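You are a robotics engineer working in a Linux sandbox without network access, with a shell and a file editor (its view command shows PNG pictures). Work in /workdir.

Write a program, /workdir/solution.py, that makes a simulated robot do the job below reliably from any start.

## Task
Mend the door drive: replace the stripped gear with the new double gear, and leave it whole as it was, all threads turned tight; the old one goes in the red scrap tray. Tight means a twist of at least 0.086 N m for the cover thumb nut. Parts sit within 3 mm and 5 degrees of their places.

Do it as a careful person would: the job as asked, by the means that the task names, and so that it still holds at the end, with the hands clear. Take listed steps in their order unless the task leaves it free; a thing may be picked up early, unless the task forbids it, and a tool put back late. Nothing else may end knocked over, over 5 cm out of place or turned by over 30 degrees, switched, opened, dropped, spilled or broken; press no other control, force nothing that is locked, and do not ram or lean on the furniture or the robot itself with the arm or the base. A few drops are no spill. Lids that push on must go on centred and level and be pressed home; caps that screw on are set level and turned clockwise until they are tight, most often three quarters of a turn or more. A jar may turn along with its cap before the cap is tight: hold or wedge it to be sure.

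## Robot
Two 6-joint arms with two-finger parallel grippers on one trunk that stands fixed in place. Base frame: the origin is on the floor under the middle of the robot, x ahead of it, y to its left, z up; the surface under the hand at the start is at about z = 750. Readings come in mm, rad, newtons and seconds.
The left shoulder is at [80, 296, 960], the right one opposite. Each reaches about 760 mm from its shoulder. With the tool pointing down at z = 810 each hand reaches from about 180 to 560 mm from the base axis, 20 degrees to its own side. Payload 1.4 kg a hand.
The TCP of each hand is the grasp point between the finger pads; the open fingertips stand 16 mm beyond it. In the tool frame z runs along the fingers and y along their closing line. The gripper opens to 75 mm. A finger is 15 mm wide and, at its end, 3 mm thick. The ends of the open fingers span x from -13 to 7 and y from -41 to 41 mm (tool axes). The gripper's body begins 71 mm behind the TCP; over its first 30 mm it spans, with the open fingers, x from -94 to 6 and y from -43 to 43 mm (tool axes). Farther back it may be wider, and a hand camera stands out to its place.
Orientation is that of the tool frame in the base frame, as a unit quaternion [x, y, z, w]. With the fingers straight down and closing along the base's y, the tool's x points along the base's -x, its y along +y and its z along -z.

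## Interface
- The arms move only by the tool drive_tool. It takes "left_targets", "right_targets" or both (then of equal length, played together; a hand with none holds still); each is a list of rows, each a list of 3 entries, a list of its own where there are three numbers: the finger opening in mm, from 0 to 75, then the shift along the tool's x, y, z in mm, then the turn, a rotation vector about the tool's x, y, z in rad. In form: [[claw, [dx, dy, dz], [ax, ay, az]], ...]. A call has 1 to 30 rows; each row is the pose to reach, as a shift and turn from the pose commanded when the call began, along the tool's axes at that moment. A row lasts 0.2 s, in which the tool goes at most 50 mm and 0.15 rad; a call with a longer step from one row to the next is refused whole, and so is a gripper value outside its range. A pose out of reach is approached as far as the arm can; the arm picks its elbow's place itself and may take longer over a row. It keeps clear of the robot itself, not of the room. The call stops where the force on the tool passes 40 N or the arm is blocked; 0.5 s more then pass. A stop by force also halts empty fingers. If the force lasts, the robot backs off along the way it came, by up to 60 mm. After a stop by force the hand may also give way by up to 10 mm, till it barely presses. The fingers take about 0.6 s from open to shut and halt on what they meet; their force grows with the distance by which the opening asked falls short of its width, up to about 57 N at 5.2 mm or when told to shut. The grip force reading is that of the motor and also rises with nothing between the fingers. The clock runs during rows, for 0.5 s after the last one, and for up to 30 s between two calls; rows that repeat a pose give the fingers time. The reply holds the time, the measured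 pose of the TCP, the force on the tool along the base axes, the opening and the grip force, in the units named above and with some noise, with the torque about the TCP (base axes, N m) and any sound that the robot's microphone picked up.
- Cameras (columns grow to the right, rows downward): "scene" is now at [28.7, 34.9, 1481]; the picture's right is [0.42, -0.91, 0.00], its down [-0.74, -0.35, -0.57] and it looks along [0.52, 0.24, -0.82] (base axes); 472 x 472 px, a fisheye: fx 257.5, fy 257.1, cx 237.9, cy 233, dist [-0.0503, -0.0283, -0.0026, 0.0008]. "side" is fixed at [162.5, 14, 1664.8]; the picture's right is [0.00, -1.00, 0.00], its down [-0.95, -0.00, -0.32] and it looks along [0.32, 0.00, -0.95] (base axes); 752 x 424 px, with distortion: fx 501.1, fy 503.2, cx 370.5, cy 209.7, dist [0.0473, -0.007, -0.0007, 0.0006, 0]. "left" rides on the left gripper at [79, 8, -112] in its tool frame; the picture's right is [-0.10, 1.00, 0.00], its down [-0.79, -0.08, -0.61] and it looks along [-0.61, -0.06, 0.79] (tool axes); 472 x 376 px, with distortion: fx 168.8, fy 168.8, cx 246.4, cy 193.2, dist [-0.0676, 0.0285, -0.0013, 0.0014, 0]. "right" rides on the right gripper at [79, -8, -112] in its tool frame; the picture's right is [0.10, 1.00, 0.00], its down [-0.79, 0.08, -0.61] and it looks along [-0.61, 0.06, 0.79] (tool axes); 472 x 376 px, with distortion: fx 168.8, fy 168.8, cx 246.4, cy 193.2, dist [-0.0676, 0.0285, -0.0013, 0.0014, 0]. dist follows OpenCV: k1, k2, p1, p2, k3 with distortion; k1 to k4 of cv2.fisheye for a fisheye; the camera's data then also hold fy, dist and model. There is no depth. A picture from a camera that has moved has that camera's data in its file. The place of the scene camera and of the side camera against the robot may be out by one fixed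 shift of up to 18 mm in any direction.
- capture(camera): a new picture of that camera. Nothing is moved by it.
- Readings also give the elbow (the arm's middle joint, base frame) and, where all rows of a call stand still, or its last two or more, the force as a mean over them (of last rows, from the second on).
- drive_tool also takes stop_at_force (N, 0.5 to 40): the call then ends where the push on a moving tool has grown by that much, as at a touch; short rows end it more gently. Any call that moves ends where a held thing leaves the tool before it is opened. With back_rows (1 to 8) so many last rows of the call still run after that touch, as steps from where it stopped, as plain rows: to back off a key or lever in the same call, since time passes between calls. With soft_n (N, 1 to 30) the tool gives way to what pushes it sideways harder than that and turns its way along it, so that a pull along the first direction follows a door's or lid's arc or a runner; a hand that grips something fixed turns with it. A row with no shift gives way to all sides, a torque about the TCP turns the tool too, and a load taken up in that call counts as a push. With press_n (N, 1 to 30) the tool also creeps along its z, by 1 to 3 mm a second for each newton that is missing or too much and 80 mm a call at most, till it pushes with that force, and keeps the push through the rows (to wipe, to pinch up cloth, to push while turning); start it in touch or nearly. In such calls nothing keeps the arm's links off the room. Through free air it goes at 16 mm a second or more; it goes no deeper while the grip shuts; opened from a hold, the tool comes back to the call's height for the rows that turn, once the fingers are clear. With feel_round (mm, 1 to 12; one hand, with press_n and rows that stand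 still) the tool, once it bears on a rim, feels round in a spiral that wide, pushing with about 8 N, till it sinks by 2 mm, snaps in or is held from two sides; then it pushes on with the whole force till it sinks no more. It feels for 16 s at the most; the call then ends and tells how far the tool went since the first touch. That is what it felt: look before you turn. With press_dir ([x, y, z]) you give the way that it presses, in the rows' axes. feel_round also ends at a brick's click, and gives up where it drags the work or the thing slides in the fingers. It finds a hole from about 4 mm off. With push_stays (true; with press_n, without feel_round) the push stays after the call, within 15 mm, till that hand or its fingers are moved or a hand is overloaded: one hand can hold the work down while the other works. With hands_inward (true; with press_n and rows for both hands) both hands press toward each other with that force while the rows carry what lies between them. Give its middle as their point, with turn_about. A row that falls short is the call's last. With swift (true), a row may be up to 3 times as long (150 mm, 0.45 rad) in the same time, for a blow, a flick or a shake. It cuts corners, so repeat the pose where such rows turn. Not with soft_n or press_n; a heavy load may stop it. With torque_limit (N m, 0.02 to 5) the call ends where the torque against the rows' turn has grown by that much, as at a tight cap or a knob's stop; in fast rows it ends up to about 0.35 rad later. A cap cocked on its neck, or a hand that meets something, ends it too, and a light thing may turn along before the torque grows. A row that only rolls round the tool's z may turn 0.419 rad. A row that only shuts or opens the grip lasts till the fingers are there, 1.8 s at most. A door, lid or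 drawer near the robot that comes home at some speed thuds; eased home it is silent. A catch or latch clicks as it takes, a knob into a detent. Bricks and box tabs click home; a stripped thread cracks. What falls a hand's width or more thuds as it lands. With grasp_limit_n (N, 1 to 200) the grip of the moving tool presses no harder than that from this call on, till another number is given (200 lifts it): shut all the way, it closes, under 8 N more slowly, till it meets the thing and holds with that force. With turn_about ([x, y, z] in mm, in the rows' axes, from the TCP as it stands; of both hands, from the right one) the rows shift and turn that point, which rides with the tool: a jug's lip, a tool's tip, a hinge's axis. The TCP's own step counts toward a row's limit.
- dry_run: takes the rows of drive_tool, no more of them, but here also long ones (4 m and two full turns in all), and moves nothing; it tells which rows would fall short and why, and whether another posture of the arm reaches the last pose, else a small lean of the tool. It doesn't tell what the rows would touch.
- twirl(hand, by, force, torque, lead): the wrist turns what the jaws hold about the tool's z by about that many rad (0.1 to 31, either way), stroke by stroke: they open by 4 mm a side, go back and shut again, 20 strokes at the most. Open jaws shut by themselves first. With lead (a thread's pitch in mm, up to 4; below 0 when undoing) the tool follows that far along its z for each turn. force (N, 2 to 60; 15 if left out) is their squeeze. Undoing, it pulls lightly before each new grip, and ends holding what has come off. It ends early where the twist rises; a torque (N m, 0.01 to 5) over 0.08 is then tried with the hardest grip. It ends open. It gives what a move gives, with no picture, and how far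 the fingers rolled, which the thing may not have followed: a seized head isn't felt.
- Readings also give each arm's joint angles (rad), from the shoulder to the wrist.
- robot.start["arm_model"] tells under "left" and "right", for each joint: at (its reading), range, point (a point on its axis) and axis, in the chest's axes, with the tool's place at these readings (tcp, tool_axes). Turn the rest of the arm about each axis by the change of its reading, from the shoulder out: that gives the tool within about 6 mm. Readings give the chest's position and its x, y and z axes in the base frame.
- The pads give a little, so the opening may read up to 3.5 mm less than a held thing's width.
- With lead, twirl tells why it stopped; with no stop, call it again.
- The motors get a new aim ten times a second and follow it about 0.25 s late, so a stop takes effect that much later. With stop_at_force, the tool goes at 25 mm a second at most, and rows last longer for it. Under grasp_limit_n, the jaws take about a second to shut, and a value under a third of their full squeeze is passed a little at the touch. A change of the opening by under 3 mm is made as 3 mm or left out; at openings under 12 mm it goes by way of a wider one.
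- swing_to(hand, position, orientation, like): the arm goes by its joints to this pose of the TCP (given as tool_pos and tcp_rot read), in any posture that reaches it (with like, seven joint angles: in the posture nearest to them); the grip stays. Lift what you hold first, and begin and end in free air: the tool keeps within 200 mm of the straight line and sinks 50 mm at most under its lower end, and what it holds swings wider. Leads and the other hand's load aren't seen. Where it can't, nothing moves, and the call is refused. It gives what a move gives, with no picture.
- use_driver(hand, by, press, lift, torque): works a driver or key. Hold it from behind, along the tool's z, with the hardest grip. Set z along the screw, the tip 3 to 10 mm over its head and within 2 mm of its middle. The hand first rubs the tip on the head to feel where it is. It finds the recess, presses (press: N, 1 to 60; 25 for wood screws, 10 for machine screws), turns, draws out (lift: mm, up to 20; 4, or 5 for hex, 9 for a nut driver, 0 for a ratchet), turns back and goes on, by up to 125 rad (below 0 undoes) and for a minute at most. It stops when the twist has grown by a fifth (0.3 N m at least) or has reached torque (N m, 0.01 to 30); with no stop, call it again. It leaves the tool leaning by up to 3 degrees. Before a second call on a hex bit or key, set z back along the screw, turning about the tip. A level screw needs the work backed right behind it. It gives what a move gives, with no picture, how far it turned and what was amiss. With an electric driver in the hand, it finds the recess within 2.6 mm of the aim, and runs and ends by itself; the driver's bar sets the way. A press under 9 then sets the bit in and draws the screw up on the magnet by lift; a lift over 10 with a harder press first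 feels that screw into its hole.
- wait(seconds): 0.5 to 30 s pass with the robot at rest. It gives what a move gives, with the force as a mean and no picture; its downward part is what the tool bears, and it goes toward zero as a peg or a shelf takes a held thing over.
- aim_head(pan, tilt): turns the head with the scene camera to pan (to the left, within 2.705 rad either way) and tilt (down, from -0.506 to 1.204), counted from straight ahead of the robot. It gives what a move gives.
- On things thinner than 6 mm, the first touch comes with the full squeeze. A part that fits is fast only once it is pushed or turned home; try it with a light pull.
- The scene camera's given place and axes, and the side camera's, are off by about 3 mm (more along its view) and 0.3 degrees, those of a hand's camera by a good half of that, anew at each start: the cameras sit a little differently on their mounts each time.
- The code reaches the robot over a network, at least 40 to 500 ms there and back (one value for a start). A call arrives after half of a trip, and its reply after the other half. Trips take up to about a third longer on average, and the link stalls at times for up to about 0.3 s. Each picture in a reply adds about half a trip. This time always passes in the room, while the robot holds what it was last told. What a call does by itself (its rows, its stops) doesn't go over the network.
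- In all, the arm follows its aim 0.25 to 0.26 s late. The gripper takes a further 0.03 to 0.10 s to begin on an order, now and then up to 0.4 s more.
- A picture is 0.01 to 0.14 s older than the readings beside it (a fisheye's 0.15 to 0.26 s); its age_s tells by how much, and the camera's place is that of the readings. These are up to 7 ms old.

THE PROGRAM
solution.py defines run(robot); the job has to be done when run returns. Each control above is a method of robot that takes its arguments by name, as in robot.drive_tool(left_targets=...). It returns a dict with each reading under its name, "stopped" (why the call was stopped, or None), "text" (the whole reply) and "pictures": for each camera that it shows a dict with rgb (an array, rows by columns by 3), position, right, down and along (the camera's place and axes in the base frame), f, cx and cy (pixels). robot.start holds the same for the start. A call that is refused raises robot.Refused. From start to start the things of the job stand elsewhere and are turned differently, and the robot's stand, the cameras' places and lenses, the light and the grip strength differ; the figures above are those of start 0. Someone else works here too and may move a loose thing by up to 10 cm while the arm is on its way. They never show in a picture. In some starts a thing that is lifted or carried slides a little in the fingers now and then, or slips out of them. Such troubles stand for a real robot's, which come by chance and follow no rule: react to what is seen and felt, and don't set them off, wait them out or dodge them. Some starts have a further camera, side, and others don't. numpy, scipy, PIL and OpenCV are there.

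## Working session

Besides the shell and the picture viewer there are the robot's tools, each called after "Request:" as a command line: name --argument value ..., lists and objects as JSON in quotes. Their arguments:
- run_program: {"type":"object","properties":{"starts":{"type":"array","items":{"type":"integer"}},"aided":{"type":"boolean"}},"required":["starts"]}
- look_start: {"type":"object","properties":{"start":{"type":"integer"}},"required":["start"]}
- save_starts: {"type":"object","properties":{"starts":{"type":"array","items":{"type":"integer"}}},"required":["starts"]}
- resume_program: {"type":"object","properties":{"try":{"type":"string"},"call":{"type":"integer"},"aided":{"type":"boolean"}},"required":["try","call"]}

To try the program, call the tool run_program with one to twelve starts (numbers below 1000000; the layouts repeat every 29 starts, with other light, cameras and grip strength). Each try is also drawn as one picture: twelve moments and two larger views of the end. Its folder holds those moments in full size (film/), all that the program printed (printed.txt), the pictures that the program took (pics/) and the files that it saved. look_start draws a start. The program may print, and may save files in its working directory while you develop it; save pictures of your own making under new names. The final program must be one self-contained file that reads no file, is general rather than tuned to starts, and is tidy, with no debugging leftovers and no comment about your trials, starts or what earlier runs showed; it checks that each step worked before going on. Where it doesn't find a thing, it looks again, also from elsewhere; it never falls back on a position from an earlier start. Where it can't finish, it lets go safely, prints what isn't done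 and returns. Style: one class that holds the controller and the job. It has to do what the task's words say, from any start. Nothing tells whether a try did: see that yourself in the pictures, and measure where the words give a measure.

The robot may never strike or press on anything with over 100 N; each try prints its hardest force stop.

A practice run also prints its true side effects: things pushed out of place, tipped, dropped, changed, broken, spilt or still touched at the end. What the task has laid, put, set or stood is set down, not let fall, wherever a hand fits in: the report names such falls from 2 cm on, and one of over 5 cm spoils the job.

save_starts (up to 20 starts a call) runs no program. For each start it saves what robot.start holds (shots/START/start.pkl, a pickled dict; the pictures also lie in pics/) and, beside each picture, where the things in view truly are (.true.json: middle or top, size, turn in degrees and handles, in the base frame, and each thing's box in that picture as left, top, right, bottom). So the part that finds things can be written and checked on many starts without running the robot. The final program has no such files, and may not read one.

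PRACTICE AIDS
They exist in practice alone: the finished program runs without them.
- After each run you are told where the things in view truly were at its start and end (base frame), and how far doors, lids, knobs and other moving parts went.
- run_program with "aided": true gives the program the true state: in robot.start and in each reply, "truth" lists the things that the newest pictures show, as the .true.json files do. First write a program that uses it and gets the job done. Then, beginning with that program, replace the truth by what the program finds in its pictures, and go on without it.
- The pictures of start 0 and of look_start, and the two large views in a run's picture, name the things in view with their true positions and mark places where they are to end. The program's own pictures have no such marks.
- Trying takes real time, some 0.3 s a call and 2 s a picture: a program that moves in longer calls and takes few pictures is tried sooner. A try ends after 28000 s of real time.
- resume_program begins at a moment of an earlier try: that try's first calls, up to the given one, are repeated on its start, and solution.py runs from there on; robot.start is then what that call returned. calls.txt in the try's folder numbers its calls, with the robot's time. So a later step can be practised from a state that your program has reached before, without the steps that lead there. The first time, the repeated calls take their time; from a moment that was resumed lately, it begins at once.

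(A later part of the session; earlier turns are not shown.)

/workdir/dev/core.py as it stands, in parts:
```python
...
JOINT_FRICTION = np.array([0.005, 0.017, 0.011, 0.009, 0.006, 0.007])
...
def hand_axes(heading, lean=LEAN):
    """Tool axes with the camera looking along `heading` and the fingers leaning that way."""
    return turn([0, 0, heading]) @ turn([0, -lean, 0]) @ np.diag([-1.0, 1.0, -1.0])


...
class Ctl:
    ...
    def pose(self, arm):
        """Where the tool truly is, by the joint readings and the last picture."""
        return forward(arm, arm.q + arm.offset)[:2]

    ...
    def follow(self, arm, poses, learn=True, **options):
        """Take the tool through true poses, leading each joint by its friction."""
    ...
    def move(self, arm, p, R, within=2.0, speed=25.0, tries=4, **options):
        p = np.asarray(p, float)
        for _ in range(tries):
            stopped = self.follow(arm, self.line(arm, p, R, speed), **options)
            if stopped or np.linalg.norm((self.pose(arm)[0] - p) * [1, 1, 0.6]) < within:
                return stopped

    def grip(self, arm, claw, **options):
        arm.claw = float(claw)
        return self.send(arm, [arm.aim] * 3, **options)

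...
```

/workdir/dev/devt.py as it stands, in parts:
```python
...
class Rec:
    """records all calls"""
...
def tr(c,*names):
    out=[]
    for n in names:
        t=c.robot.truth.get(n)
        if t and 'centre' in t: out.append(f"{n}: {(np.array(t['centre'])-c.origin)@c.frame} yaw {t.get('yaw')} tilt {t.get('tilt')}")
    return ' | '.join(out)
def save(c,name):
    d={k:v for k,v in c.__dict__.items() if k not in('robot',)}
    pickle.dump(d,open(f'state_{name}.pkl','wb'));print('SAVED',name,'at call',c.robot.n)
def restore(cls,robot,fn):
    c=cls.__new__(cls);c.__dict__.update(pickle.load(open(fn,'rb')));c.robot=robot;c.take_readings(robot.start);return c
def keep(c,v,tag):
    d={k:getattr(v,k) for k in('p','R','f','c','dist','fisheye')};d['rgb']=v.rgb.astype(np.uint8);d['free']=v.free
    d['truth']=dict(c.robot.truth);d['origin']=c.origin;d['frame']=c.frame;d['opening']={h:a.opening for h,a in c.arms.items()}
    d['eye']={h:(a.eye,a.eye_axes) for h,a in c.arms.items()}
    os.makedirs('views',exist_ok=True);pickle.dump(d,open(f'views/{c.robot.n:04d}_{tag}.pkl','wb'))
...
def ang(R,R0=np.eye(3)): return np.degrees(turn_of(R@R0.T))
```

```bash
cd /workdir; ls runs; cat $(ls -d runs/* | tail -1)/printed.txt
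```

```text
003_start3
004_start0
004_start3
005_start3
006_start3
007_start3
pull [-0.2   0.28  1.29] [-1.2, 1.2, -3.9] cover thumb nut: [ 0.  0. 74.] yaw -14.0 tilt 0
5 back at [-9.6   5.25 85.49] surprise [-5.    3.92  0.22] [-0.21  0.21  0.11] share 0.66 open 37.8 cover thumb nut: [ 0.  0. 74.] yaw -15.0 tilt 0
SAVED u0 at call 9
pull [-0.39 -0.21  1.22] [-5.1, 4.6, -6.8] cover thumb nut: [ 0.  0. 75.] yaw 95.0 tilt 0
14 back at [-3.4   0.98 86.32] surprise [-0.05 -0.44 -0.26] [-0.05 -0.16 -0.06] share 0.65 open 37.8 cover thumb nut: [ 0.  0. 75.] yaw 95.0 tilt 0
SAVED u1 at call 17
pull [ 0.08 -0.15  1.43] [-1.1, 1.6, -4.2] cover thumb nut: [ 0.  0. 75.] yaw -155.0 tilt 0
22 back at [-3.45  2.33 87.08] surprise [0.3  0.22 0.18] [0.05 0.03 0.07] share 0.73 open 37.8 cover thumb nut: [ 0.  0. 75.] yaw -155.0 tilt 0
SAVED u2 at call 26
pull [-0.12  0.27  1.71] [4.0, -1.9, -4.2] cover thumb nut: [ 0.  0. 75.] yaw -44.0 tilt 0
31 back at [-5.31  1.17 85.65] surprise [-0.47  0.27 -0.4 ] [-0.14  0.   -0.06] share 0.67 open 37.8 cover thumb nut: [ 0.  0. 75.] yaw -44.0 tilt 0
SAVED u3 at call 35
pull [0.   0.19 1.18] [-3.0, 4.0, -5.0] cover thumb nut: [ 0.  0. 75.] yaw 68.0 tilt 0
40 back at [-3.36  1.75 86.82] surprise [-0.01 -0.36 -0.05] [-0.07  0.12  0.02] share 0.68 open 37.4 cover thumb nut: [ 0.  0. 75.] yaw 68.0 tilt 0
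SAVED u4 at call 43
pull [-0.5  -0.12  1.23] [-4.0, 3.9, -5.3] cover thumb nut: [ 0.  0. 76.] yaw 180.0 tilt 0
48 back at [-4.05  2.24 87.46] surprise [-0.09  0.93 -0.4 ] [-0.03 -0.09  0.05] share 0.67 open 38.1 cover thumb nut: [ 0.  0. 76.] yaw 180.0 tilt 0
SAVED u5 at call 51
pull [-0.12  0.06  1.33] [-4.5, 3.5, -4.2] cover thumb nut: [ 0.  0. 76.] yaw -71.0 tilt 0
56 back at [-4.37  0.66 88.31] surprise [ 0.1  -0.38  0.09] [ 0.03  0.14 -0.03] share 0.65 open 38.1 cover thumb nut: [ 0.  0. 76.] yaw -71.0 tilt 0
SAVED u6 at call 60
pull [-0.1   0.08  1.49] [-0.9, 2.4, -4.6] cover thumb nut: [ 0.  0. 76.] yaw 38.0 tilt 0
65 back at [-4.24  0.3  87.38] surprise [-0.2   0.03  0.08] [-0.04  0.    0.05] share 0.66 open 38.1 cover thumb nut: [ 0.  0. 76.] yaw 38.0 tilt 0
SAVED u7 at call 69
pull [-0.19  0.22  1.28] [-1.7, 1.8, -3.0] cover thumb nut: [-0. -1. 76.] yaw 146.0 tilt 0
74 back at [-3.64  0.06 86.69] surprise [ 0.59 -0.37 -0.07] [ 0.02  0.09 -0.1 ] share 0.66 open 38.1 cover thumb nut: [-0. -1. 76.] yaw 147.0 tilt 0
SAVED u8 at call 78
pull [-0.02 -0.25  1.14] [-7.0, 5.6, -7.0] cover thumb nut: [-0. -1. 77.] yaw -105.0 tilt 0
83 back at [-4.99  2.45 87.9 ] surprise [-0.29  1.63 -0.22] [-0.27 -0.21  0.02] share 0.68 open 38.1 cover thumb nut: [-0. -1. 77.] yaw -105.0 tilt 0
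SAVED u9 at call 87
pull [0.11 0.2  1.37] [-1.4, 1.5, -3.8] cover thumb nut: [-0. -1. 77.] yaw 3.0 tilt 0
92 back at [-4.52  0.15 88.14] surprise [-0.   -0.45 -0.23] [-0.04  0.05 -0.09] share 0.69 open 38.1 cover thumb nut: [-0. -1. 77.] yaw 3.0 tilt 0
SAVED u10 at call 95
pull [-0.4   0.07  1.41] [-5.1, 4.0, -5.4] cover thumb nut: [-0. -1. 77.] yaw 110.0 tilt 0
100 back at [-4.52  0.8  88.82] surprise [-0.48  0.04  0.12] [-0.1   0.04  0.1 ] share 0.71 open 38.1 cover thumb nut: [-0. -1. 77.] yaw 110.0 tilt 0
SAVED u11 at call 104
pull [-0.3  -0.02  1.11] [-3.3, 3.5, -3.7] cover thumb nut: [ 1. -1. 77.] yaw -141.0 tilt 0
109 back at [-2.52  0.64 88.14] surprise [ 1.65  0.18 -0.17] [ 0.13 -0.05  0.02] share 0.68 open 38.5 cover thumb nut: [ 1. -1. 77.] yaw -141.0 tilt 0
SAVED u12 at call 112
pull [-0.59  0.07  1.41] [-5.1, 3.2, -6.5] cover thumb nut: [ 1. -1. 78.] yaw -34.0 tilt 0
117 back at [-3.86  0.81 89.2 ] surprise [ 0.09 -0.33 -0.28] [-0.02  0.11  0.01] share 0.73 open 38.1 cover thumb nut: [ 1. -1. 78.] yaw -33.0 tilt 0
SAVED u13 at call 121
pull [0.09 0.48 1.28] [0.8, -0.1, -2.5] cover thumb nut: [ 1. -1. 78.] yaw 74.0 tilt 0
126 back at [-3.8   1.24 89.1 ] surprise [ 0.05 -0.19  0.23] [-0.03 -0.12  0.01] share 0.73 open 38.1 cover thumb nut: [ 1. -1. 78.] yaw 74.0 tilt 0
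SAVED u14 at call 129
pull [-0.02  0.18  1.41] [-1.2, 1.1, -4.5] cover thumb nut: [ 1. -1. 78.] yaw -178.0 tilt 0
134 back at [-3.83  2.05 89.69] surprise [-0.19  0.43  0.2 ] [ 0.1  -0.05  0.03] share 0.66 open 38.1 cover thumb nut: [ 1. -1. 78.] yaw -178.0 tilt 0
SAVED u15 at call 137
SAVED off at call 137
```

```bash
cd /workdir; ls; ls dev runs; cat dev/core.py
```

```text
an1.py
an2.py
an3.py
an4.py
an5.py
cam.py
col.py
dev
feas.py
fit0.py
fit1.py
kin.py
mont.py
pics
runs
shots
solution.py
start0
tab.py
v
dev:
__pycache__
core.py
devt.py
show.py

runs:
003_start3
004_start0
004_start3
005_start3
006_start3
007_start3
from types import SimpleNamespace

import cv2
import numpy as np
from scipy.spatial.transform import Rotation

UP = np.array([0.0, 0.0, 1.0])
LEAN = np.radians(14)
JOINTS = [0, 1, 3, 4, 5, 6]
JOINT_FRICTION = np.array([0.005, 0.017, 0.011, 0.009, 0.006, 0.007])

BOARD = ([-300, -158, -0.01], [300, 98, 0])
PLATE = ([-86, -42, 0], [86, 42, 3])
HOUSING = ([-68, -27, 0], [68, 27, 33])
COVER = ([-68, -27, 33], [68, 27, 67])


def turn(vector):
    return cv2.Rodrigues(np.asarray(vector, float))[0]


def turn_of(matrix):
    return Rotation.from_matrix(matrix).as_rotvec()


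def hand_axes(heading, lean=LEAN):
    """Tool axes with the camera looking along `heading` and the fingers leaning that way."""
    return turn([0, 0, heading]) @ turn([0, -lean, 0]) @ np.diag([-1.0, 1.0, -1.0])


# ---------------------------------------------------------------- kinematics

def forward(arm, q):
    """Tool position, tool axes and Jacobian at the joint angles q."""
    R, t, points, axes = np.eye(3), np.zeros(3), [], []
    for point, axis, angle in zip(arm.points, arm.axes, q - arm.zero):
        points.append(R @ point + t)
        axes.append(R @ axis)
        Q = turn(axis * angle)
        t, R = t + R @ (point - Q @ point), R @ Q
    p = R @ arm.tcp + t
    return p, R @ arm.tool, np.hstack([np.cross(axes, p - np.array(points)), axes]).T


def inverse(arm, p, R, q):
    """Joint angles near q that give the pose, and by how many mm they miss it."""
    q, weight = np.array(q, float), np.array([1, 1, 1, 200, 200, 200.0])
    for _ in range(40):
        at, axes, J = forward(arm, q)
        miss = np.r_[p - at, turn_of(R @ axes.T)] * weight
        if np.abs(miss).max() < 0.01:
            break
        J = J * weight[:, None]
        step = np.linalg.solve(J.T @ J + 4 * np.eye(6), J.T @ miss)
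        q = np.clip(q + step * min(1, 0.3 / np.abs(step).max()), arm.limits[:, 0], arm.limits[:, 1])
    return q, np.abs(miss).max()


# ---------------------------------------------------------------- pictures

def make_view(picture):
    rgb = picture["rgb"].astype(np.float32)
    soft = cv2.GaussianBlur(rgb, (0, 0), 0.8) + 6
    log = np.log(soft)
    gr, gb = log[..., 1] - log[..., 0], log[..., 1] - log[..., 2]
    green = np.minimum.reduce([(gr - 0.1) / 0.15, gb / 0.1, (0.8 - gr) / 0.15, (soft[..., 1] - 40) / 20])
    blue = np.minimum((gr - gb - 0.25) / 0.2, (0.02 - gb) / 0.1)
    axes = np.array([picture["right"], picture["down"], picture["along"]]).T
    return SimpleNamespace(
        rgb=rgb, soft=soft, gr=gr, gb=gb, green=green.clip(0, 1), blue=blue.clip(0, 1),
        free=np.ones(rgb.shape[:2], np.uint8),
        p=np.array(picture["position"], float), R=Rotation.from_matrix(axes).as_matrix(),
        f=np.array([picture["f"], picture.get("fy", picture["f"])]), c=np.array([picture["cx"], picture["cy"]]),
        dist=np.array(picture.get("dist", np.zeros(5)), float), fisheye=picture.get("model") == "fisheye")


def project(view, points):
    X, k = (np.asarray(points, float) - view.p) @ view.R, view.dist
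    if view.fisheye:
        r = np.hypot(X[..., 0], X[..., 1]) + 1e-9
        a = np.arctan2(r, X[..., 2])
        gain = a * (1 + k[0] * a ** 2 + k[1] * a ** 4 + k[2] * a ** 6 + k[3] * a ** 8) / r
        u, unseen = X[..., :2] * gain[..., None], a > 1.3
    else:
        z = np.maximum(X[..., 2], 1e-3)
        x, y = X[..., 0] / z, X[..., 1] / z
        r2 = x * x + y * y
        gain = 1 + r2 * (k[0] + r2 * (k[1] + r2 * k[4]))
        u = np.stack([x * gain + 2 * k[2] * x * y + k[3] * (r2 + 2 * x * x),
                      y * gain + k[2] * (r2 + 2 * y * y) + 2 * k[3] * x * y], -1)
        unseen = r2 > 4
    return np.where(unseen[..., None], 20.0, u) * view.f + view.c


def rays(view, pixels):
    pixels = np.asarray(pixels, float)
    K = np.array([[view.f[0], 0, view.c[0]], [0, view.f[1], view.c[1]], [0, 0, 1]])
    flat = pixels.reshape(-1, 1, 2)
    if view.fisheye:
        plane = cv2.fisheye.undistortPoints(flat, K, view.dist)
    else:
        plane = cv2.undistortPointsIter(flat, K, view.dist, None, None, (3, 30, 1e-8))
    d = np.concatenate([plane.reshape(pixels.shape), np.ones(pixels.shape[:-1] + (1,))], -1) @ view.R.T
    return d / np.linalg.norm(d, axis=-1, keepdims=True)


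def on_plane(view, pixels, z):
    d = rays(view, pixels)
    return view.p + d * ((z - view.p[2]) / d[..., 2])[..., None]


def sample(image, pixels):
    grid = pixels.reshape(len(pixels), -1, 2).astype(np.float32)
    values = cv2.remap(image, grid[..., 0], grid[..., 1], cv2.INTER_CUBIC, borderMode=cv2.BORDER_REPLICATE)
    return values.reshape(pixels.shape[:-1] + image.shape[2:])


def in_sight(view, pixels):
    h, w = view.free.shape
    i = np.clip(pixels.round().astype(int), 0, [w - 1, h - 1])
    return (pixels > 3).all(-1) & (pixels < [w - 4, h - 4]).all(-1) & (view.free[i[..., 1], i[..., 0]] > 0)


def mask_out(view, points):
    pixels = project(view, points)
    pixels = pixels[np.abs(pixels).max(1) < 2000]
    if len(pixels) > 2:
        cv2.fillConvexPoly(view.free, cv2.convexHull(pixels.round().astype(np.int32)), 0)


def box_outline(eye, box, step):
    """Points, tangents and outward directions along a box's outline as seen from `eye`."""
    box, parts = np.array(box, float), []
    for a in range(3):
        b, c = (a + 1) % 3, (a + 2) % 3
        count = int((box[1, a] - box[0, a] - 6) / step) + 1
        for i, j in ((0, 0), (0, 1), (1, 0), (1, 1)):
            out = np.zeros(3)
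            out[b], out[c] = 2 * i - 1, 2 * j - 1
            if count < 2 or (out[b] * (eye[b] - box[i, b]) > 0) == (out[c] * (eye[c] - box[j, c]) > 0):
                continue
            edge = np.zeros((count, 3, 3))
            edge[:, 0, a] = np.linspace(box[0, a] + 3, box[1, a] - 3, count)
            edge[:, 0, b], edge[:, 0, c], edge[:, 1, a], edge[:, 2] = box[i, b], box[j, c], 1, out
            parts.append(edge)
    return np.concatenate(parts)


def behind(eye, points, box, margin=2):
    d = points - eye + 1e-9
    near, far = (np.array(box[0]) - margin - eye) / d, (np.array(box[1]) + margin - eye) / d
    enter = np.minimum(near, far).max(1)
    return (enter < np.maximum(near, far).min(1)) & (enter < 1)


def edge_frames(view, edges):
    u = project(view, edges[:, 0])
    t = project(view, edges[:, 0] + 0.5 * edges[:, 1]) - u
    t /= np.linalg.norm(t, axis=1, keepdims=True) + 1e-9
    n = np.c_[t[:, 1], -t[:, 0]]
    return u, t, n * np.sign(((project(view, edges[:, 0] + 0.5 * edges[:, 2]) - u) * n).sum(1))[:, None]


def sharpen(view, e, t, n):
    """Move rough edge points along n onto the colour step; also gives its contrast."""
    s = np.arange(-2.5, 2.51, 0.5)
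    for _ in range(2):
        line = e[:, None] + s[:, None] * n[:, None]
        colours = sum(sample(view.rgb, line + k * t[:, None]) for k in (-1, 0, 1)) / 3
        step = colours[:, :2].mean(1) - colours[:, -2:].mean(1)
        contrast = np.linalg.norm(step, axis=1) + 1e-6
        slope = np.maximum(-np.diff((colours * step[:, None]).sum(2) / contrast[:, None]), 0) ** 2 + 1e-9
        e = e + (slope @ (s[1:] - 0.25) / slope.sum(1))[:, None] * n
    return e, contrast


def find_edges(view, edges, inside, reach, least=0.45):
    """Where the map `inside` falls off across each model edge: point, normal, found."""
    u, t, n = edge_frames(view, edges)
    s = np.arange(-reach - 1.5, reach + 1.51, 0.5)
    profile = sample(inside, u[:, None] + s[:, None] * n[:, None])
    fall, s = profile[:, :-6] - profile[:, 6:], s[3:-3]
    best = np.argmax(fall * (1 - 0.3 * np.abs(s) / reach), 1)
    e, contrast = sharpen(view, u + s[best, None] * n, t, n)
    return e, n, (fall[np.arange(len(u)), best] > least) & (contrast > 12) & in_sight(view, u) & in_sight(view, e)


def fit(residual, steps, stiffness, scale, rounds=4):
    """Robust Gauss-Newton fit from zero; gives the solution, its residuals and its covariance."""
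    x, stiffness = np.zeros(len(steps)), np.diag(stiffness)
    for _ in range(rounds):
        r = residual(x)
        J = np.array([(residual(x + d) - r) / d.sum() for d in np.diag(steps)]).T
        w = 1 / (1 + (r / scale) ** 2)
        H = J.T @ (J * w[:, None]) + stiffness
        x = x - np.linalg.solve(H, J.T @ (w * r) + stiffness @ x)
    return x, residual(x), np.linalg.inv(H)


def landmarks(view, covered):
    """The fixed outlines that the view can see, each with the map that is high inside it."""
    body = (HOUSING[0], COVER[1] if covered else [68, 27, 45])
    marks = []
    for box, step, inside in ((BOARD, 10, view.green), (PLATE, 4, 1 - view.green)):
        edges = box_outline(view.p, box, step)
        marks.append((edges[~behind(view.p, edges[:, 0], body)], inside))
    if covered:
        edges = box_outline(view.p, COVER, 4)
        marks.append((edges[edges[:, 0, 2] > COVER[0][2] + 1], view.blue))
    return marks


def aim_roughly(view, covered, span=0.15):
    """Turn the view until the landmarks lie about on their outlines."""
    sides = []
    for edges, inside in landmarks(view, covered):
        u, _, n = edge_frames(view, edges)
        near = (np.abs(u - view.c) < 300).all(1)
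        if near.any():
            pair = view.p + 100 * rays(view, np.stack([u - 4 * n, u + 4 * n], 1)[near])
            sides.append((pair, cv2.GaussianBlur(inside, (0, 0), 2)))
    start, best = view.R, (-1, view.R)
    steps = np.arange(-span, span + 0.01, 0.03)
    for vector in np.stack(np.meshgrid(steps, steps, [-0.05, 0, 0.05]), -1).reshape(-1, 3):
        view.R, score = start @ turn(vector), 0
        for pair, inside in sides:
            u = project(view, pair)
            i = u[in_sight(view, u).all(1)].round().astype(int)
            score += (inside[i[:, 0, 1], i[:, 0, 0]] - inside[i[:, 1, 1], i[:, 1, 0]]).sum()
        if score > best[0]:
            best = score, view.R
    view.R = best[1]


def locate_view(view, covered, stages=((12, 4), (7, 2), (4, 1), (2, 0.4), (2, 0.3))):
    """Fit the view's pose to the landmarks; gives the share of them that agree and the covariance."""
    for reach, scale in stages:
        found, sought = [], 0
        for edges, inside in landmarks(view, covered):
            edges = edges[in_sight(view, project(view, edges[:, 0]))]
            if len(edges):
                e, n, ok = find_edges(view, edges, inside, reach)
                found.append((edges[ok, 0], e[ok], n[ok]))
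                sought += len(edges)
        if sum(len(f[0]) for f in found) < 25:
            return 0, np.eye(6) * 100
        points, e, n = (np.concatenate(part) for part in zip(*found))
        p, R = view.p, view.R

        def residual(x):
            view.p, view.R = p + x[:3], turn(x[3:]) @ R
            return ((project(view, points) - e) * n).sum(1)

        _, r, covariance = fit(residual, [1e-2] * 3 + [1e-4] * 3, [0.02] * 3 + [100] * 3, scale)
    view.dbg = (points, e, n, r)
    return (np.abs(r) < 0.8).sum() / sought, covariance


class Ctl:
    def __init__(self, robot):
        self.robot = robot
        self.origin, self.frame = np.zeros(3), np.eye(3)
        self.covered = True
        self.arms = {hand: self.make_arm(hand) for hand in ("left", "right")}
        self.take_readings(robot.start)
        for arm in self.arms.values():
            arm.sent = arm.read
            arm.aim = arm.q.copy()

    def make_arm(self, hand):
        start = self.robot.start
        model, camera = start["arm_model"][hand], start["pictures"][hand]
        chest, origin = np.array(start["chest axes"]).T, np.array(start["chest position"])
        axes = np.array(model["axis"])[JOINTS] @ chest.T
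        tool = Rotation.from_quat(start[hand + "_tcp_rot"]).as_matrix()
        view = make_view(camera)
        zero = np.array(model["at"])[JOINTS]
        limits = np.array(model["range"])[JOINTS]
        limits[2, 0] = 0.35
        return SimpleNamespace(
            name=hand, zero=zero, q=zero, limits=limits,
            points=np.array(model["point"])[JOINTS] @ chest.T + origin,
            axes=axes / np.linalg.norm(axes, axis=1, keepdims=True),
            tcp=chest @ model["tcp"] + origin,
            tool=Rotation.from_matrix(chest @ np.array(model["tool_axes"]).T).as_matrix(),
            eye=tool.T @ (view.p - start[hand + "_tool_pos"]), eye_axes=tool.T @ view.R,
            offset=np.zeros(6), lead=np.array([-JOINT_FRICTION, JOINT_FRICTION]), claw=75.0, held=None)

    def set_frame(self, origin, yaw):
        """From here on all poses are in the drive's frame."""
        self.origin, self.frame = np.array(origin, float), turn([0, 0, yaw])
        for arm in self.arms.values():
            arm.points, arm.tcp = (arm.points - origin) @ self.frame, (arm.tcp - origin) @ self.frame
            arm.axes, arm.tool = arm.axes @ self.frame, self.frame.T @ arm.tool
            arm.sent = (arm.sent[0] - origin) @ self.frame, self.frame.T @ arm.sent[1]
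            arm.read = (arm.read[0] - origin) @ self.frame, self.frame.T @ arm.read[1]

    def take_readings(self, reply):
        self.reply = reply
        for hand, arm in self.arms.items():
            arm.read = ((reply[hand + "_tool_pos"] - self.origin) @ self.frame,
                        self.frame.T @ Rotation.from_quat(reply[hand + "_tcp_rot"]).as_matrix())
            arm.q = inverse(arm, *arm.read, np.array(reply[hand + "_joint angles"])[JOINTS])[0]
            arm.opening = reply[hand + "_opening"]

    def pose(self, arm):
        """Where the tool truly is, by the joint readings and the last picture."""
        return forward(arm, arm.q + arm.offset)[:2]

    def send(self, arm, aims, **options):
        """Play joint aims as rows; gives why the call stopped, or None."""
        p0, R0 = arm.sent
        poses = [forward(arm, aim)[:2] for aim in aims]
        rows = [[arm.claw, (R0.T @ (p - p0)).tolist(), turn_of(R0.T @ R).tolist()] for p, R in poses]
        reply = self.robot.drive_tool(**{arm.name + "_targets": rows}, **options)
        self.take_readings(reply)
        if reply["stopped"]:
            arm.sent, arm.aim = arm.read, arm.q.copy()
        else:
            arm.sent, arm.aim = poses[-1], aims[-1]
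        return reply["stopped"]

    def follow(self, arm, poses, learn=True, **options):
        """Take the tool through true poses, leading each joint by its friction."""
        before = arm.q.copy()
        q, aim, aims, way = arm.q, arm.aim, [], np.zeros(6)
        for p, R in poses:
            goal, miss = inverse(arm, p, R, q + arm.offset)
            if miss > 1:
                raise RuntimeError(f"a pose is out of the {arm.name} arm's reach")
            goal = goal - arm.offset
            moves = np.abs(goal - q) > 0.0007
            way = np.where(moves, np.sign(goal - q), way)
            q = np.where(moves, goal, q)
            last, aim = aim, np.where(moves, q + np.where(way > 0, arm.lead[1], arm.lead[0]), aim)
            (a, A), (b, B) = forward(arm, last)[:2], forward(arm, aim)[:2]
            count = int(max(np.linalg.norm(b - a) / 45, np.linalg.norm(turn_of(B @ A.T)) / 0.135)) + 1
            aims += list(np.linspace(last, aim, count + 1)[1:])
        aims.append(aim)
        for first in range(0, len(aims), 30):
            stopped = self.send(arm, aims[first:first + 30], **options)
            if stopped:
                return stopped
        if learn:
            lead = arm.aim - arm.q
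            for j in np.flatnonzero(way):
                side = int(way[j] > 0)
                if (arm.q[j] - before[j]) * way[j] > 0.0007 or (lead[j] - arm.lead[side, j]) * way[j] > 0:
                    change = np.clip(lead[j] - arm.lead[side, j], -0.012, 0.012)
                    arm.lead[side, j] += 0.8 * change
                    arm.lead[1 - side, j] += 0.3 * change
        return None

    def line(self, arm, p, R, speed=25.0):
        """Poses along a straight way to (p, R), slowing towards its end."""
        a, A = self.pose(arm)
        swing = turn_of(R @ A.T)
        count = int(max(np.linalg.norm(p - a) / speed, np.linalg.norm(swing) / 0.1) * 1.4) + 1
        shares = np.sin(np.linspace(0, np.pi / 2, count + 1)[1:])
        return [(a + s * (p - a), turn(s * swing) @ A) for s in shares]

    def move(self, arm, p, R, within=2.0, speed=25.0, tries=4, **options):
        p = np.asarray(p, float)
        for _ in range(tries):
            stopped = self.follow(arm, self.line(arm, p, R, speed), **options)
            if stopped or np.linalg.norm((self.pose(arm)[0] - p) * [1, 1, 0.6]) < within:
                return stopped

    def grip(self, arm, claw, **options):
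        arm.claw = float(claw)
        return self.send(arm, [arm.aim] * 3, **options)

    def snap(self, arm):
        """A hand picture, placed where the readings put it, with the gripper masked out."""
        reply = self.robot.capture(camera=arm.name)
        view = make_view(reply["pictures"][arm.name])
        p, R = self.pose(arm)
        view.p, view.R = p + R @ arm.eye, R @ arm.eye_axes
        half = arm.opening / 2
        finger = np.array([[-14, -3, 19], [9, -3, 19], [-14, 6, 19], [9, 6, 19], [9, -3, -20], [9, 18, -20],
                           [9, -3, -68], [9, 33, -68], [-70, -3, -68]]) + [0, half, 0]
        for side in (-1, 1):
            mask_out(view, p + (finger * [1, side, 1]) @ R.T)
        view.free[int(project(view, p + R @ [6, 0, -60])[1]):] = 0
        return view

    def look(self, arm, rough=False):
        """A hand picture fitted to the landmarks; corrects what is known of the tool's pose."""
        view = self.snap(arm)
        p, R = view.p, view.R
        share = 0
        if not rough:
            share, covariance = locate_view(view, self.covered)
        if share < 0.6:
            view.p, view.R = p, R
            aim_roughly(view, self.covered)
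            share, covariance = locate_view(view, self.covered)
        view.share, view.cov = share, covariance
        if share < 0.45:
            view.p, view.R, view.located = p, R, False
            return view
        view.located = True
        tool = view.R @ arm.eye_axes.T
        arm.offset = inverse(arm, view.p - tool @ arm.eye, tool, arm.q + arm.offset)[0] - arm.q
        return view
```

```bash
cd /workdir; cat solution.py; cat dev/devt.py; cat dev/show.py; cat mont.py; tail -5 runs/007_start3/calls.txt; tail -30 runs/007_start3/printed.txt
```

```text
import sys;sys.path.insert(0,'/workdir/dev')
from devt import *
def run(robot):
    robot=Rec(robot);c=restore(Ctl,robot,'/workdir/runs/005_start3/state_t3.pkl');L=c.arms['left'];Rr=c.arms['right']
    def look(tag,**k):
        a=c.pose(L);v=c.look(L,**k);b=c.pose(L);keep(c,v,tag)
        print(robot.n,tag,'at',b[0],'surprise',b[0]-a[0],ang(b[1],a[1]),'share %.2f'%v.share,'open',L.opening,tr(c,'cover thumb nut'));return v
    lean=np.radians(12)
    base=L.points[0];rad=np.arctan2(-base[1],-base[0])
    G=np.array([-2,0,10.]);N=np.array([0,0,75.5])
    def at(h,dz=0): R=hand_axes(h,lean);return N+[0,0,dz]-R@G,R
    h0,h1=rad-1.3,rad+0.6
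    off1=L.offset.copy();off0=None
    for k in range(16):
        z0=c.pose(L)[0][2]
        p,R=c.pose(L);c.follow(L,[(p+[0,0,3],R),(p+[0,0,6],R)],learn=False);print('pull',c.pose(L)[0]-p,c.reply['left_contact_force'],tr(c,'cover thumb nut'))
        if c.pose(L)[0][2]-z0>3:
            look('pulled');
            if robot.truth['cover thumb nut']['centre'][2]-758>N[2]+0.5: break
        c.follow(L,[(p,R)],learn=False)
        N[2]=robot.truth['cover thumb nut']['centre'][2]-758+2
        c.grip(L,38);L.lead=np.array([-JOINT_FRICTION,JOINT_FRICTION])*.8
        if off0 is not None: L.offset=off0
        c.follow(L,[at(h) for h in np.linspace(h1,h0,15)[1:]]);look('back');c.move(L,*at(h0),within=1.5,tries=2);off0=L.offset.copy()
        c.grip(L,0,grasp_limit_n=30)
        c.follow(L,[at(h) for h in np.linspace(h0,h1,15)[1:]],learn=False);L.offset=off1
        save(c,f'u{k}')
    save(c,'off')
import pickle,os,numpy as np,time
np.set_printoptions(precision=2,suppress=True,linewidth=200)
from core import *
class Rec:
    """records all calls"""
    def __init__(s,robot): s._r=robot;s.start=robot.start;s.Refused=robot.Refused;s.n=0;s.truth={};s.log=[];s.see(robot.start)
    def see(s,r):
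        for t in r.get('truth',[]) or []: s.truth[t['name']]=t
    def __getattr__(s,k):
        f=getattr(s._r,k)
        def g(**a):
            r=f(**a);s.n+=1;s.see(r);s.log.append((k,a,{x:y for x,y in r.items() if x not in('pictures',)}))
            if r.get('stopped'): print('   STOP',s.n,r['stopped'])
            for l in r['text'].split('\n'):
                if not l.startswith(('time_s','left_','right_','chest','head','taken','left joints','right joints')): print('   TEXT',s.n,l)
            return r
        return g
def tr(c,*names):
    out=[]
    for n in names:
        t=c.robot.truth.get(n)
        if t and 'centre' in t: out.append(f"{n}: {(np.array(t['centre'])-c.origin)@c.frame} yaw {t.get('yaw')} tilt {t.get('tilt')}")
    return ' | '.join(out)
def save(c,name):
    d={k:v for k,v in c.__dict__.items() if k not in('robot',)}
    pickle.dump(d,open(f'state_{name}.pkl','wb'));print('SAVED',name,'at call',c.robot.n)
def restore(cls,robot,fn):
    c=cls.__new__(cls);c.__dict__.update(pickle.load(open(fn,'rb')));c.robot=robot;c.take_readings(robot.start);return c
def keep(c,v,tag):
    d={k:getattr(v,k) for k in('p','R','f','c','dist','fisheye')};d['rgb']=v.rgb.astype(np.uint8);d['free']=v.free
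    d['truth']=dict(c.robot.truth);d['origin']=c.origin;d['frame']=c.frame;d['opening']={h:a.opening for h,a in c.arms.items()}
    d['eye']={h:(a.eye,a.eye_axes) for h,a in c.arms.items()}
    os.makedirs('views',exist_ok=True);pickle.dump(d,open(f'views/{c.robot.n:04d}_{tag}.pkl','wb'))
def unkeep(fn):
    d=pickle.load(open(fn,'rb'))
    v=make_view(dict(rgb=d['rgb'],position=d['p'],right=d['R'][:,0],down=d['R'][:,1],along=d['R'][:,2],f=d['f'][0],fy=d['f'][1],cx=d['c'][0],cy=d['c'][1],dist=d['dist'],model='fisheye' if d['fisheye'] else 'radial'))
    v.free=d['free'];v.d=d;return v
def ang(R,R0=np.eye(3)): return np.degrees(turn_of(R@R0.T))
import sys,glob;sys.path.insert(0,'/workdir/dev');sys.path.insert(0,'/workdir')
from devt import *
from mont import mont
def seg(a,b,n=30): return np.linspace(a,b,n)
def rect(x0,x1,y0,y1,z): return [seg([x0,y0,z],[x1,y0,z]),seg([x1,y0,z],[x1,y1,z]),seg([x1,y1,z],[x0,y1,z]),seg([x0,y1,z],[x0,y0,z])]
def circ(c,r,n=40):
    a=np.linspace(0,2*np.pi,n);return np.array(c)+np.c_[r*np.cos(a),r*np.sin(a),0*a]
def big(v,sc,gamma=1): return cv2.resize((255*(v.rgb/255)**gamma).astype(np.uint8),None,fx=sc,fy=sc,interpolation=cv2.INTER_CUBIC)
def draw(v,lines,sc=3,col=(255,0,255),im=None,gamma=1):
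    if im is None: im=big(v,sc,gamma)
    for L in lines:
        u=project(v,L);u=u[np.abs(u).max(1)<1500]
        if len(u)>1: cv2.polylines(im,[np.round(((u+.5)*sc-.5)*16).astype(np.int32)],False,col,1,cv2.LINE_AA,4)
    return im
def dots(im,e,sc,col):
    for p in e: cv2.circle(im,tuple(np.round(((p+.5)*sc-.5)*16).astype(int)),20,col,-1,cv2.LINE_AA,4)
def label(im,t): im=np.ascontiguousarray(im);cv2.putText(im,t,(4,16),0,.5,(255,255,0),1,cv2.LINE_AA);return im
def vf(run,n): return glob.glob(f'/workdir/runs/{run}/views/{n:04d}_*')[0]
import sys,pickle,numpy as np,cv2
def mont(ims,cols,fn,scale=1):
    h=max(i.shape[0] for i in ims);w=max(i.shape[1] for i in ims)
    rows=(len(ims)+cols-1)//cols
    M=np.zeros((rows*h,cols*w,3),np.uint8)
    for k,i in enumerate(ims):
        if i.ndim==2: i=np.dstack([i]*3)
        M[k//cols*h:k//cols*h+i.shape[0],k%cols*w:k%cols*w+i.shape[1]]=i
    if scale!=1: M=cv2.resize(M,None,fx=scale,fy=scale,interpolation=cv2.INTER_CUBIC if scale>1 else cv2.INTER_AREA)
    cv2.imwrite(fn,M[:,:,::-1])
def st(s): return pickle.load(open(f'shots/{s}/start.pkl','rb'))
190 382.0 s drive_tool
191 382.1 s capture
192 383.1 s drive_tool
193 385.1 s drive_tool
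194 391.2 s drive_tool
56 back at [-4.37  0.66 88.31] surprise [ 0.1  -0.38  0.09] [ 0.03  0.14 -0.03] share 0.65 open 38.1 cover thumb nut: [ 0.  0. 76.] yaw -71.0 tilt 0
SAVED u6 at call 60
pull [-0.1   0.08  1.49] [-0.9, 2.4, -4.6] cover thumb nut: [ 0.  0. 76.] yaw 38.0 tilt 0
65 back at [-4.24  0.3  87.38] surprise [-0.2   0.03  0.08] [-0.04  0.    0.05] share 0.66 open 38.1 cover thumb nut: [ 0.  0. 76.] yaw 38.0 tilt 0
SAVED u7 at call 69
pull [-0.19  0.22  1.28] [-1.7, 1.8, -3.0] cover thumb nut: [-0. -1. 76.] yaw 146.0 tilt 0
74 back at [-3.64  0.06 86.69] surprise [ 0.59 -0.37 -0.07] [ 0.02  0.09 -0.1 ] share 0.66 open 38.1 cover thumb nut: [-0. -1. 76.] yaw 147.0 tilt 0
SAVED u8 at call 78
pull [-0.02 -0.25  1.14] [-7.0, 5.6, -7.0] cover thumb nut: [-0. -1. 77.] yaw -105.0 tilt 0
83 back at [-4.99  2.45 87.9 ] surprise [-0.29  1.63 -0.22] [-0.27 -0.21  0.02] share 0.68 open 38.1 cover thumb nut: [-0. -1. 77.] yaw -105.0 tilt 0
SAVED u9 at call 87
pull [0.11 0.2  1.37] [-1.4, 1.5, -3.8] cover thumb nut: [-0. -1. 77.] yaw 3.0 tilt 0
92 back at [-4.52  0.15 88.14] surprise [-0.   -0.45 -0.23] [-0.04  0.05 -0.09] share 0.69 open 38.1 cover thumb nut: [-0. -1. 77.] yaw 3.0 tilt 0
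SAVED u10 at call 95
pull [-0.4   0.07  1.41] [-5.1, 4.0, -5.4] cover thumb nut: [-0. -1. 77.] yaw 110.0 tilt 0
100 back at [-4.52  0.8  88.82] surprise [-0.48  0.04  0.12] [-0.1   0.04  0.1 ] share 0.71 open 38.1 cover thumb nut: [-0. -1. 77.] yaw 110.0 tilt 0
SAVED u11 at call 104
pull [-0.3  -0.02  1.11] [-3.3, 3.5, -3.7] cover thumb nut: [ 1. -1. 77.] yaw -141.0 tilt 0
109 back at [-2.52  0.64 88.14] surprise [ 1.65  0.18 -0.17] [ 0.13 -0.05  0.02] share 0.68 open 38.5 cover thumb nut: [ 1. -1. 77.] yaw -141.0 tilt 0
SAVED u12 at call 112
pull [-0.59  0.07  1.41] [-5.1, 3.2, -6.5] cover thumb nut: [ 1. -1. 78.] yaw -34.0 tilt 0
117 back at [-3.86  0.81 89.2 ] surprise [ 0.09 -0.33 -0.28] [-0.02  0.11  0.01] share 0.73 open 38.1 cover thumb nut: [ 1. -1. 78.] yaw -33.0 tilt 0
SAVED u13 at call 121
pull [0.09 0.48 1.28] [0.8, -0.1, -2.5] cover thumb nut: [ 1. -1. 78.] yaw 74.0 tilt 0
126 back at [-3.8   1.24 89.1 ] surprise [ 0.05 -0.19  0.23] [-0.03 -0.12  0.01] share 0.73 open 38.1 cover thumb nut: [ 1. -1. 78.] yaw 74.0 tilt 0
SAVED u14 at call 129
pull [-0.02  0.18  1.41] [-1.2, 1.1, -4.5] cover thumb nut: [ 1. -1. 78.] yaw -178.0 tilt 0
134 back at [-3.83  2.05 89.69] surprise [-0.19  0.43  0.2 ] [ 0.1  -0.05  0.03] share 0.66 open 38.1 cover thumb nut: [ 1. -1. 78.] yaw -178.0 tilt 0
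SAVED u15 at call 137
SAVED off at call 137
```

View /workdir/start0/pics/000_scene.png

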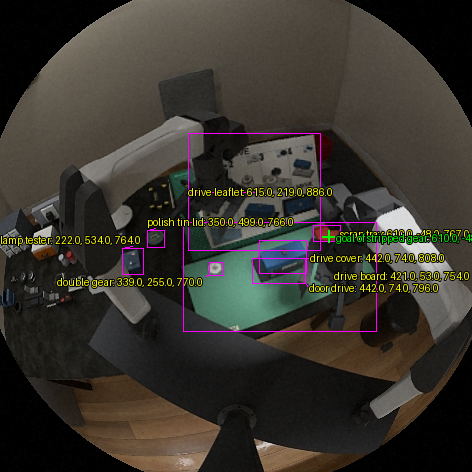

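```bash
cd /workdir; ls runs/007_start3 runs/007_start3/views | head -60; cat shots/3/pics/*scene*.true.json 2>/dev/null | head -100; ls shots/3 shots/3/pics
```

```text
runs/007_start3:
calls.txt
film
film.png
pics
printed.txt
solution.py
state_off.pkl
state_u0.pkl
state_u1.pkl
state_u10.pkl
state_u11.pkl
state_u12.pkl
state_u13.pkl
state_u14.pkl
state_u15.pkl
state_u2.pkl
state_u3.pkl
state_u4.pkl
state_u5.pkl
state_u6.pkl
state_u7.pkl
state_u8.pkl
state_u9.pkl
views

runs/007_start3/views:
0005_back.pkl
0014_back.pkl
0022_back.pkl
0031_back.pkl
0040_back.pkl
0048_back.pkl
0056_back.pkl
0065_back.pkl
0074_back.pkl
0083_back.pkl
0092_back.pkl
0100_back.pkl
0109_back.pkl
0117_back.pkl
0126_back.pkl
0134_back.pkl
{"time_s": 0.0, "things": [{"name": "double gear", "centre": [433.0, 180.0, 770.0], "size": [39.0, 39.0, 25.0], "yaw": -63.0, "tilt": 0, "foot_top_z": [758.0, 783.0], "box": [128, 209, 141, 223]}, {"name": "drive cover", "centre": [465.0, 40.0, 808.0], "size": [136.0, 54.0, 34.0], "yaw": -90.0, "tilt": 0, "foot_top_z": [791.0, 825.0], "box": [145, 169, 194, 202]}, {"name": "cover thumb nut", "centre": [465.0, 40.0, 831.0], "size": [18.0, 17.0, 13.0], "yaw": -90.0, "tilt": 0, "foot_top_z": [825.0, 838.0]}, {"name": "red scrap tray", "top": [497.0, -165.0, 762.0], "size": [88.0, 78.0], "yaw": -90.0}, {"name": "door drive", "centre": [465.0, 40.0, 796.0], "size": [172.0, 84.0, 76.0], "yaw": -90.0, "tilt": 0, "foot_top_z": [758.0, 834.0], "box": [145, 174, 202, 213]}, {"name": "drive board", "centre": [435.0, 40.0, 754.0], "size": [600.0, 256.0, 8.0], "yaw": -90.0, "tilt": 0, "foot_top_z": [750.0, 758.0], "box": [94, 155, 279, 272]}, {"name": "scrap tray", "centre": [497.0, -165.0, 767.0], "size": [96.0, 86.0, 18.0], "yaw": -90.0, "tilt": 0, "foot_top_z": [758.0, 776.0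], "box": [220, 157, 249, 181]}, {"name": "drive leaflet", "centre": [690.0, 20.0, 886.0], "size": [420.0, 193.0, 265.0], "yaw": -90.0, "tilt": 0, "foot_top_z": [753.0, 1018.0], "box": [77, 66, 225, 182]}]}shots/3:
pics
start.pkl

shots/3/pics:
000_left.json
000_left.png
000_left.true.json
000_right.json
000_right.png
000_right.true.json
000_scene.json
000_scene.png
000_scene.true.json
000_side.json
000_side.png
000_side.true.json
```

```bash
cd /workdir; cat > solution.py <<'EOF'
import sys;sys.path.insert(0,'/workdir/dev')
from devt import *
def run(robot):
    robot=Rec(robot);c=restore(Ctl,robot,'/workdir/runs/007_start3/state_off.pkl');L=c.arms['left'];Rr=c.arms['right']
    t0=time.time()
    def look(tag,**k):
        a=c.pose(L);v=c.look(L,**k);b=c.pose(L);keep(c,v,tag)
        print(robot.n,'%.0f'%(time.time()-t0),tag,'at',b[0],'surprise',b[0]-a[0],ang(b[1],a[1]),'share %.2f'%v.share,'open',L.opening,tr(c,'cover thumb nut'));return v
    lean=np.radians(12)
    base=L.points[0];rad=np.arctan2(-base[1],-base[0])
    G=np.array([-2,0,10.]);N=np.array([0,0,79.5])
    def at(h,dz=0): R=hand_axes(h,lean);return N+[0,0,dz]-R@G,R
    h0,h1=rad-1.3,rad+0.6
    off1=L.offset.copy();off0=None
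    for k in range(24):
        z0=c.pose(L)[0][2]
        p,R=c.pose(L);c.follow(L,[(p+[0,0,3],R),(p+[0,0,6],R)],learn=False);print('pull',c.pose(L)[0]-p,c.reply['left_contact_force'],tr(c,'cover thumb nut'))
        if robot.truth['cover thumb nut']['centre'][2]-758>N[2]+0.5:
            look('pulled');break
        c.follow(L,[(p,R)],learn=False)
        N[2]=robot.truth['cover thumb nut']['centre'][2]-758+1.5
        c.grip(L,38);L.lead=np.array([-JOINT_FRICTION,JOINT_FRICTION])*.8
        if off0 is not None: L.offset=off0
        c.follow(L,[at(h) for h in np.linspace(h1,h0,15)[1:]]);look('back');c.move(L,*at(h0),within=1.5,tries=2);off0=L.offset.copy()
        c.grip(L,0,grasp_limit_n=30)
        c.follow(L,[at(h) for h in np.linspace(h0,h1,15)[1:]],learn=False);L.offset=off1
        save(c,f'u{k}')
    save(c,'off')
EOF
```

```text
(no output)
```

Request:
resume_program --try "007_start3" --call 194 --aided true

```text
start 3: the program ran to its end; ended at 393 s after 2 calls; force stops 0; side effects: gt nut is still touched; picture: runs/008_start3/film.png
truly, at the start (base frame, mm): double gear middle [433.0, 180.0, 770.0], turned -63.0 degrees; drive cover middle [465.0, 40.0, 808.0], turned -90.0 degrees; cover thumb nut middle [465.0, 40.0, 831.0], turned -90.0 degrees; red scrap tray top [497.0, -165.0, 762.0], turned -90.0 degrees; door drive middle [465.0, 40.0, 796.0], turned -90.0 degrees; drive board middle [435.0, 40.0, 754.0], turned -90.0 degrees; scrap tray middle [497.0, -165.0, 767.0], turned -90.0 degrees; drive leaflet middle [690.0, 20.0, 886.0], turned -90.0 degrees
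truly, at the end (base frame, mm): double gear middle [433.0, 180.0, 770.0], turned -63.0 degrees; drive cover middle [463.0, 39.0, 808.0], turned -90.0 degrees; cover thumb nut middle [463.0, 39.0, 840.0], turned -70.0 degrees; red scrap tray top [497.0, -165.0, 762.0], turned -90.0 degrees; door drive middle [464.0, 39.0, 796.0], turned -90.0 degrees; drive board middle [435.0, 40.0, 754.0], turned -90.0 degrees; drive leaflet middle [690.0, 20.0, 886.0], turned -90.0 degrees; scrap tray middle [497.0, -165.0, 767.0], turned -90.0 degrees; craft mat middle [800.0, 0.0, 751.0], turned -90.0 degrees; circuit board middle [765.0, -247.0, 755.0], turned -98.0 degrees; polish tin lid middle [700.0, 405.0, 766.0], turned -90.0 degrees; polish tin middle [700.0, 405.0, 759.0], turned -90.0 degrees; board plug middle [797.0, -244.0, 756.0], turned -90.0 degrees
pull [-0.74  0.    4.67] [-0.9, 1.5, -2.3] cover thumb nut: [ 1. -2. 82.] yaw -70.0 tilt 0
2 11 pulled at [ 0.93 -6.14 93.06] surprise [ 1.    0.14 -1.43] [-0.26 -0.   -0.14] share 0.58 open 16.4 cover thumb nut: [ 1. -2. 82.] yaw -70.0 tilt 0
SAVED off at call 2
```

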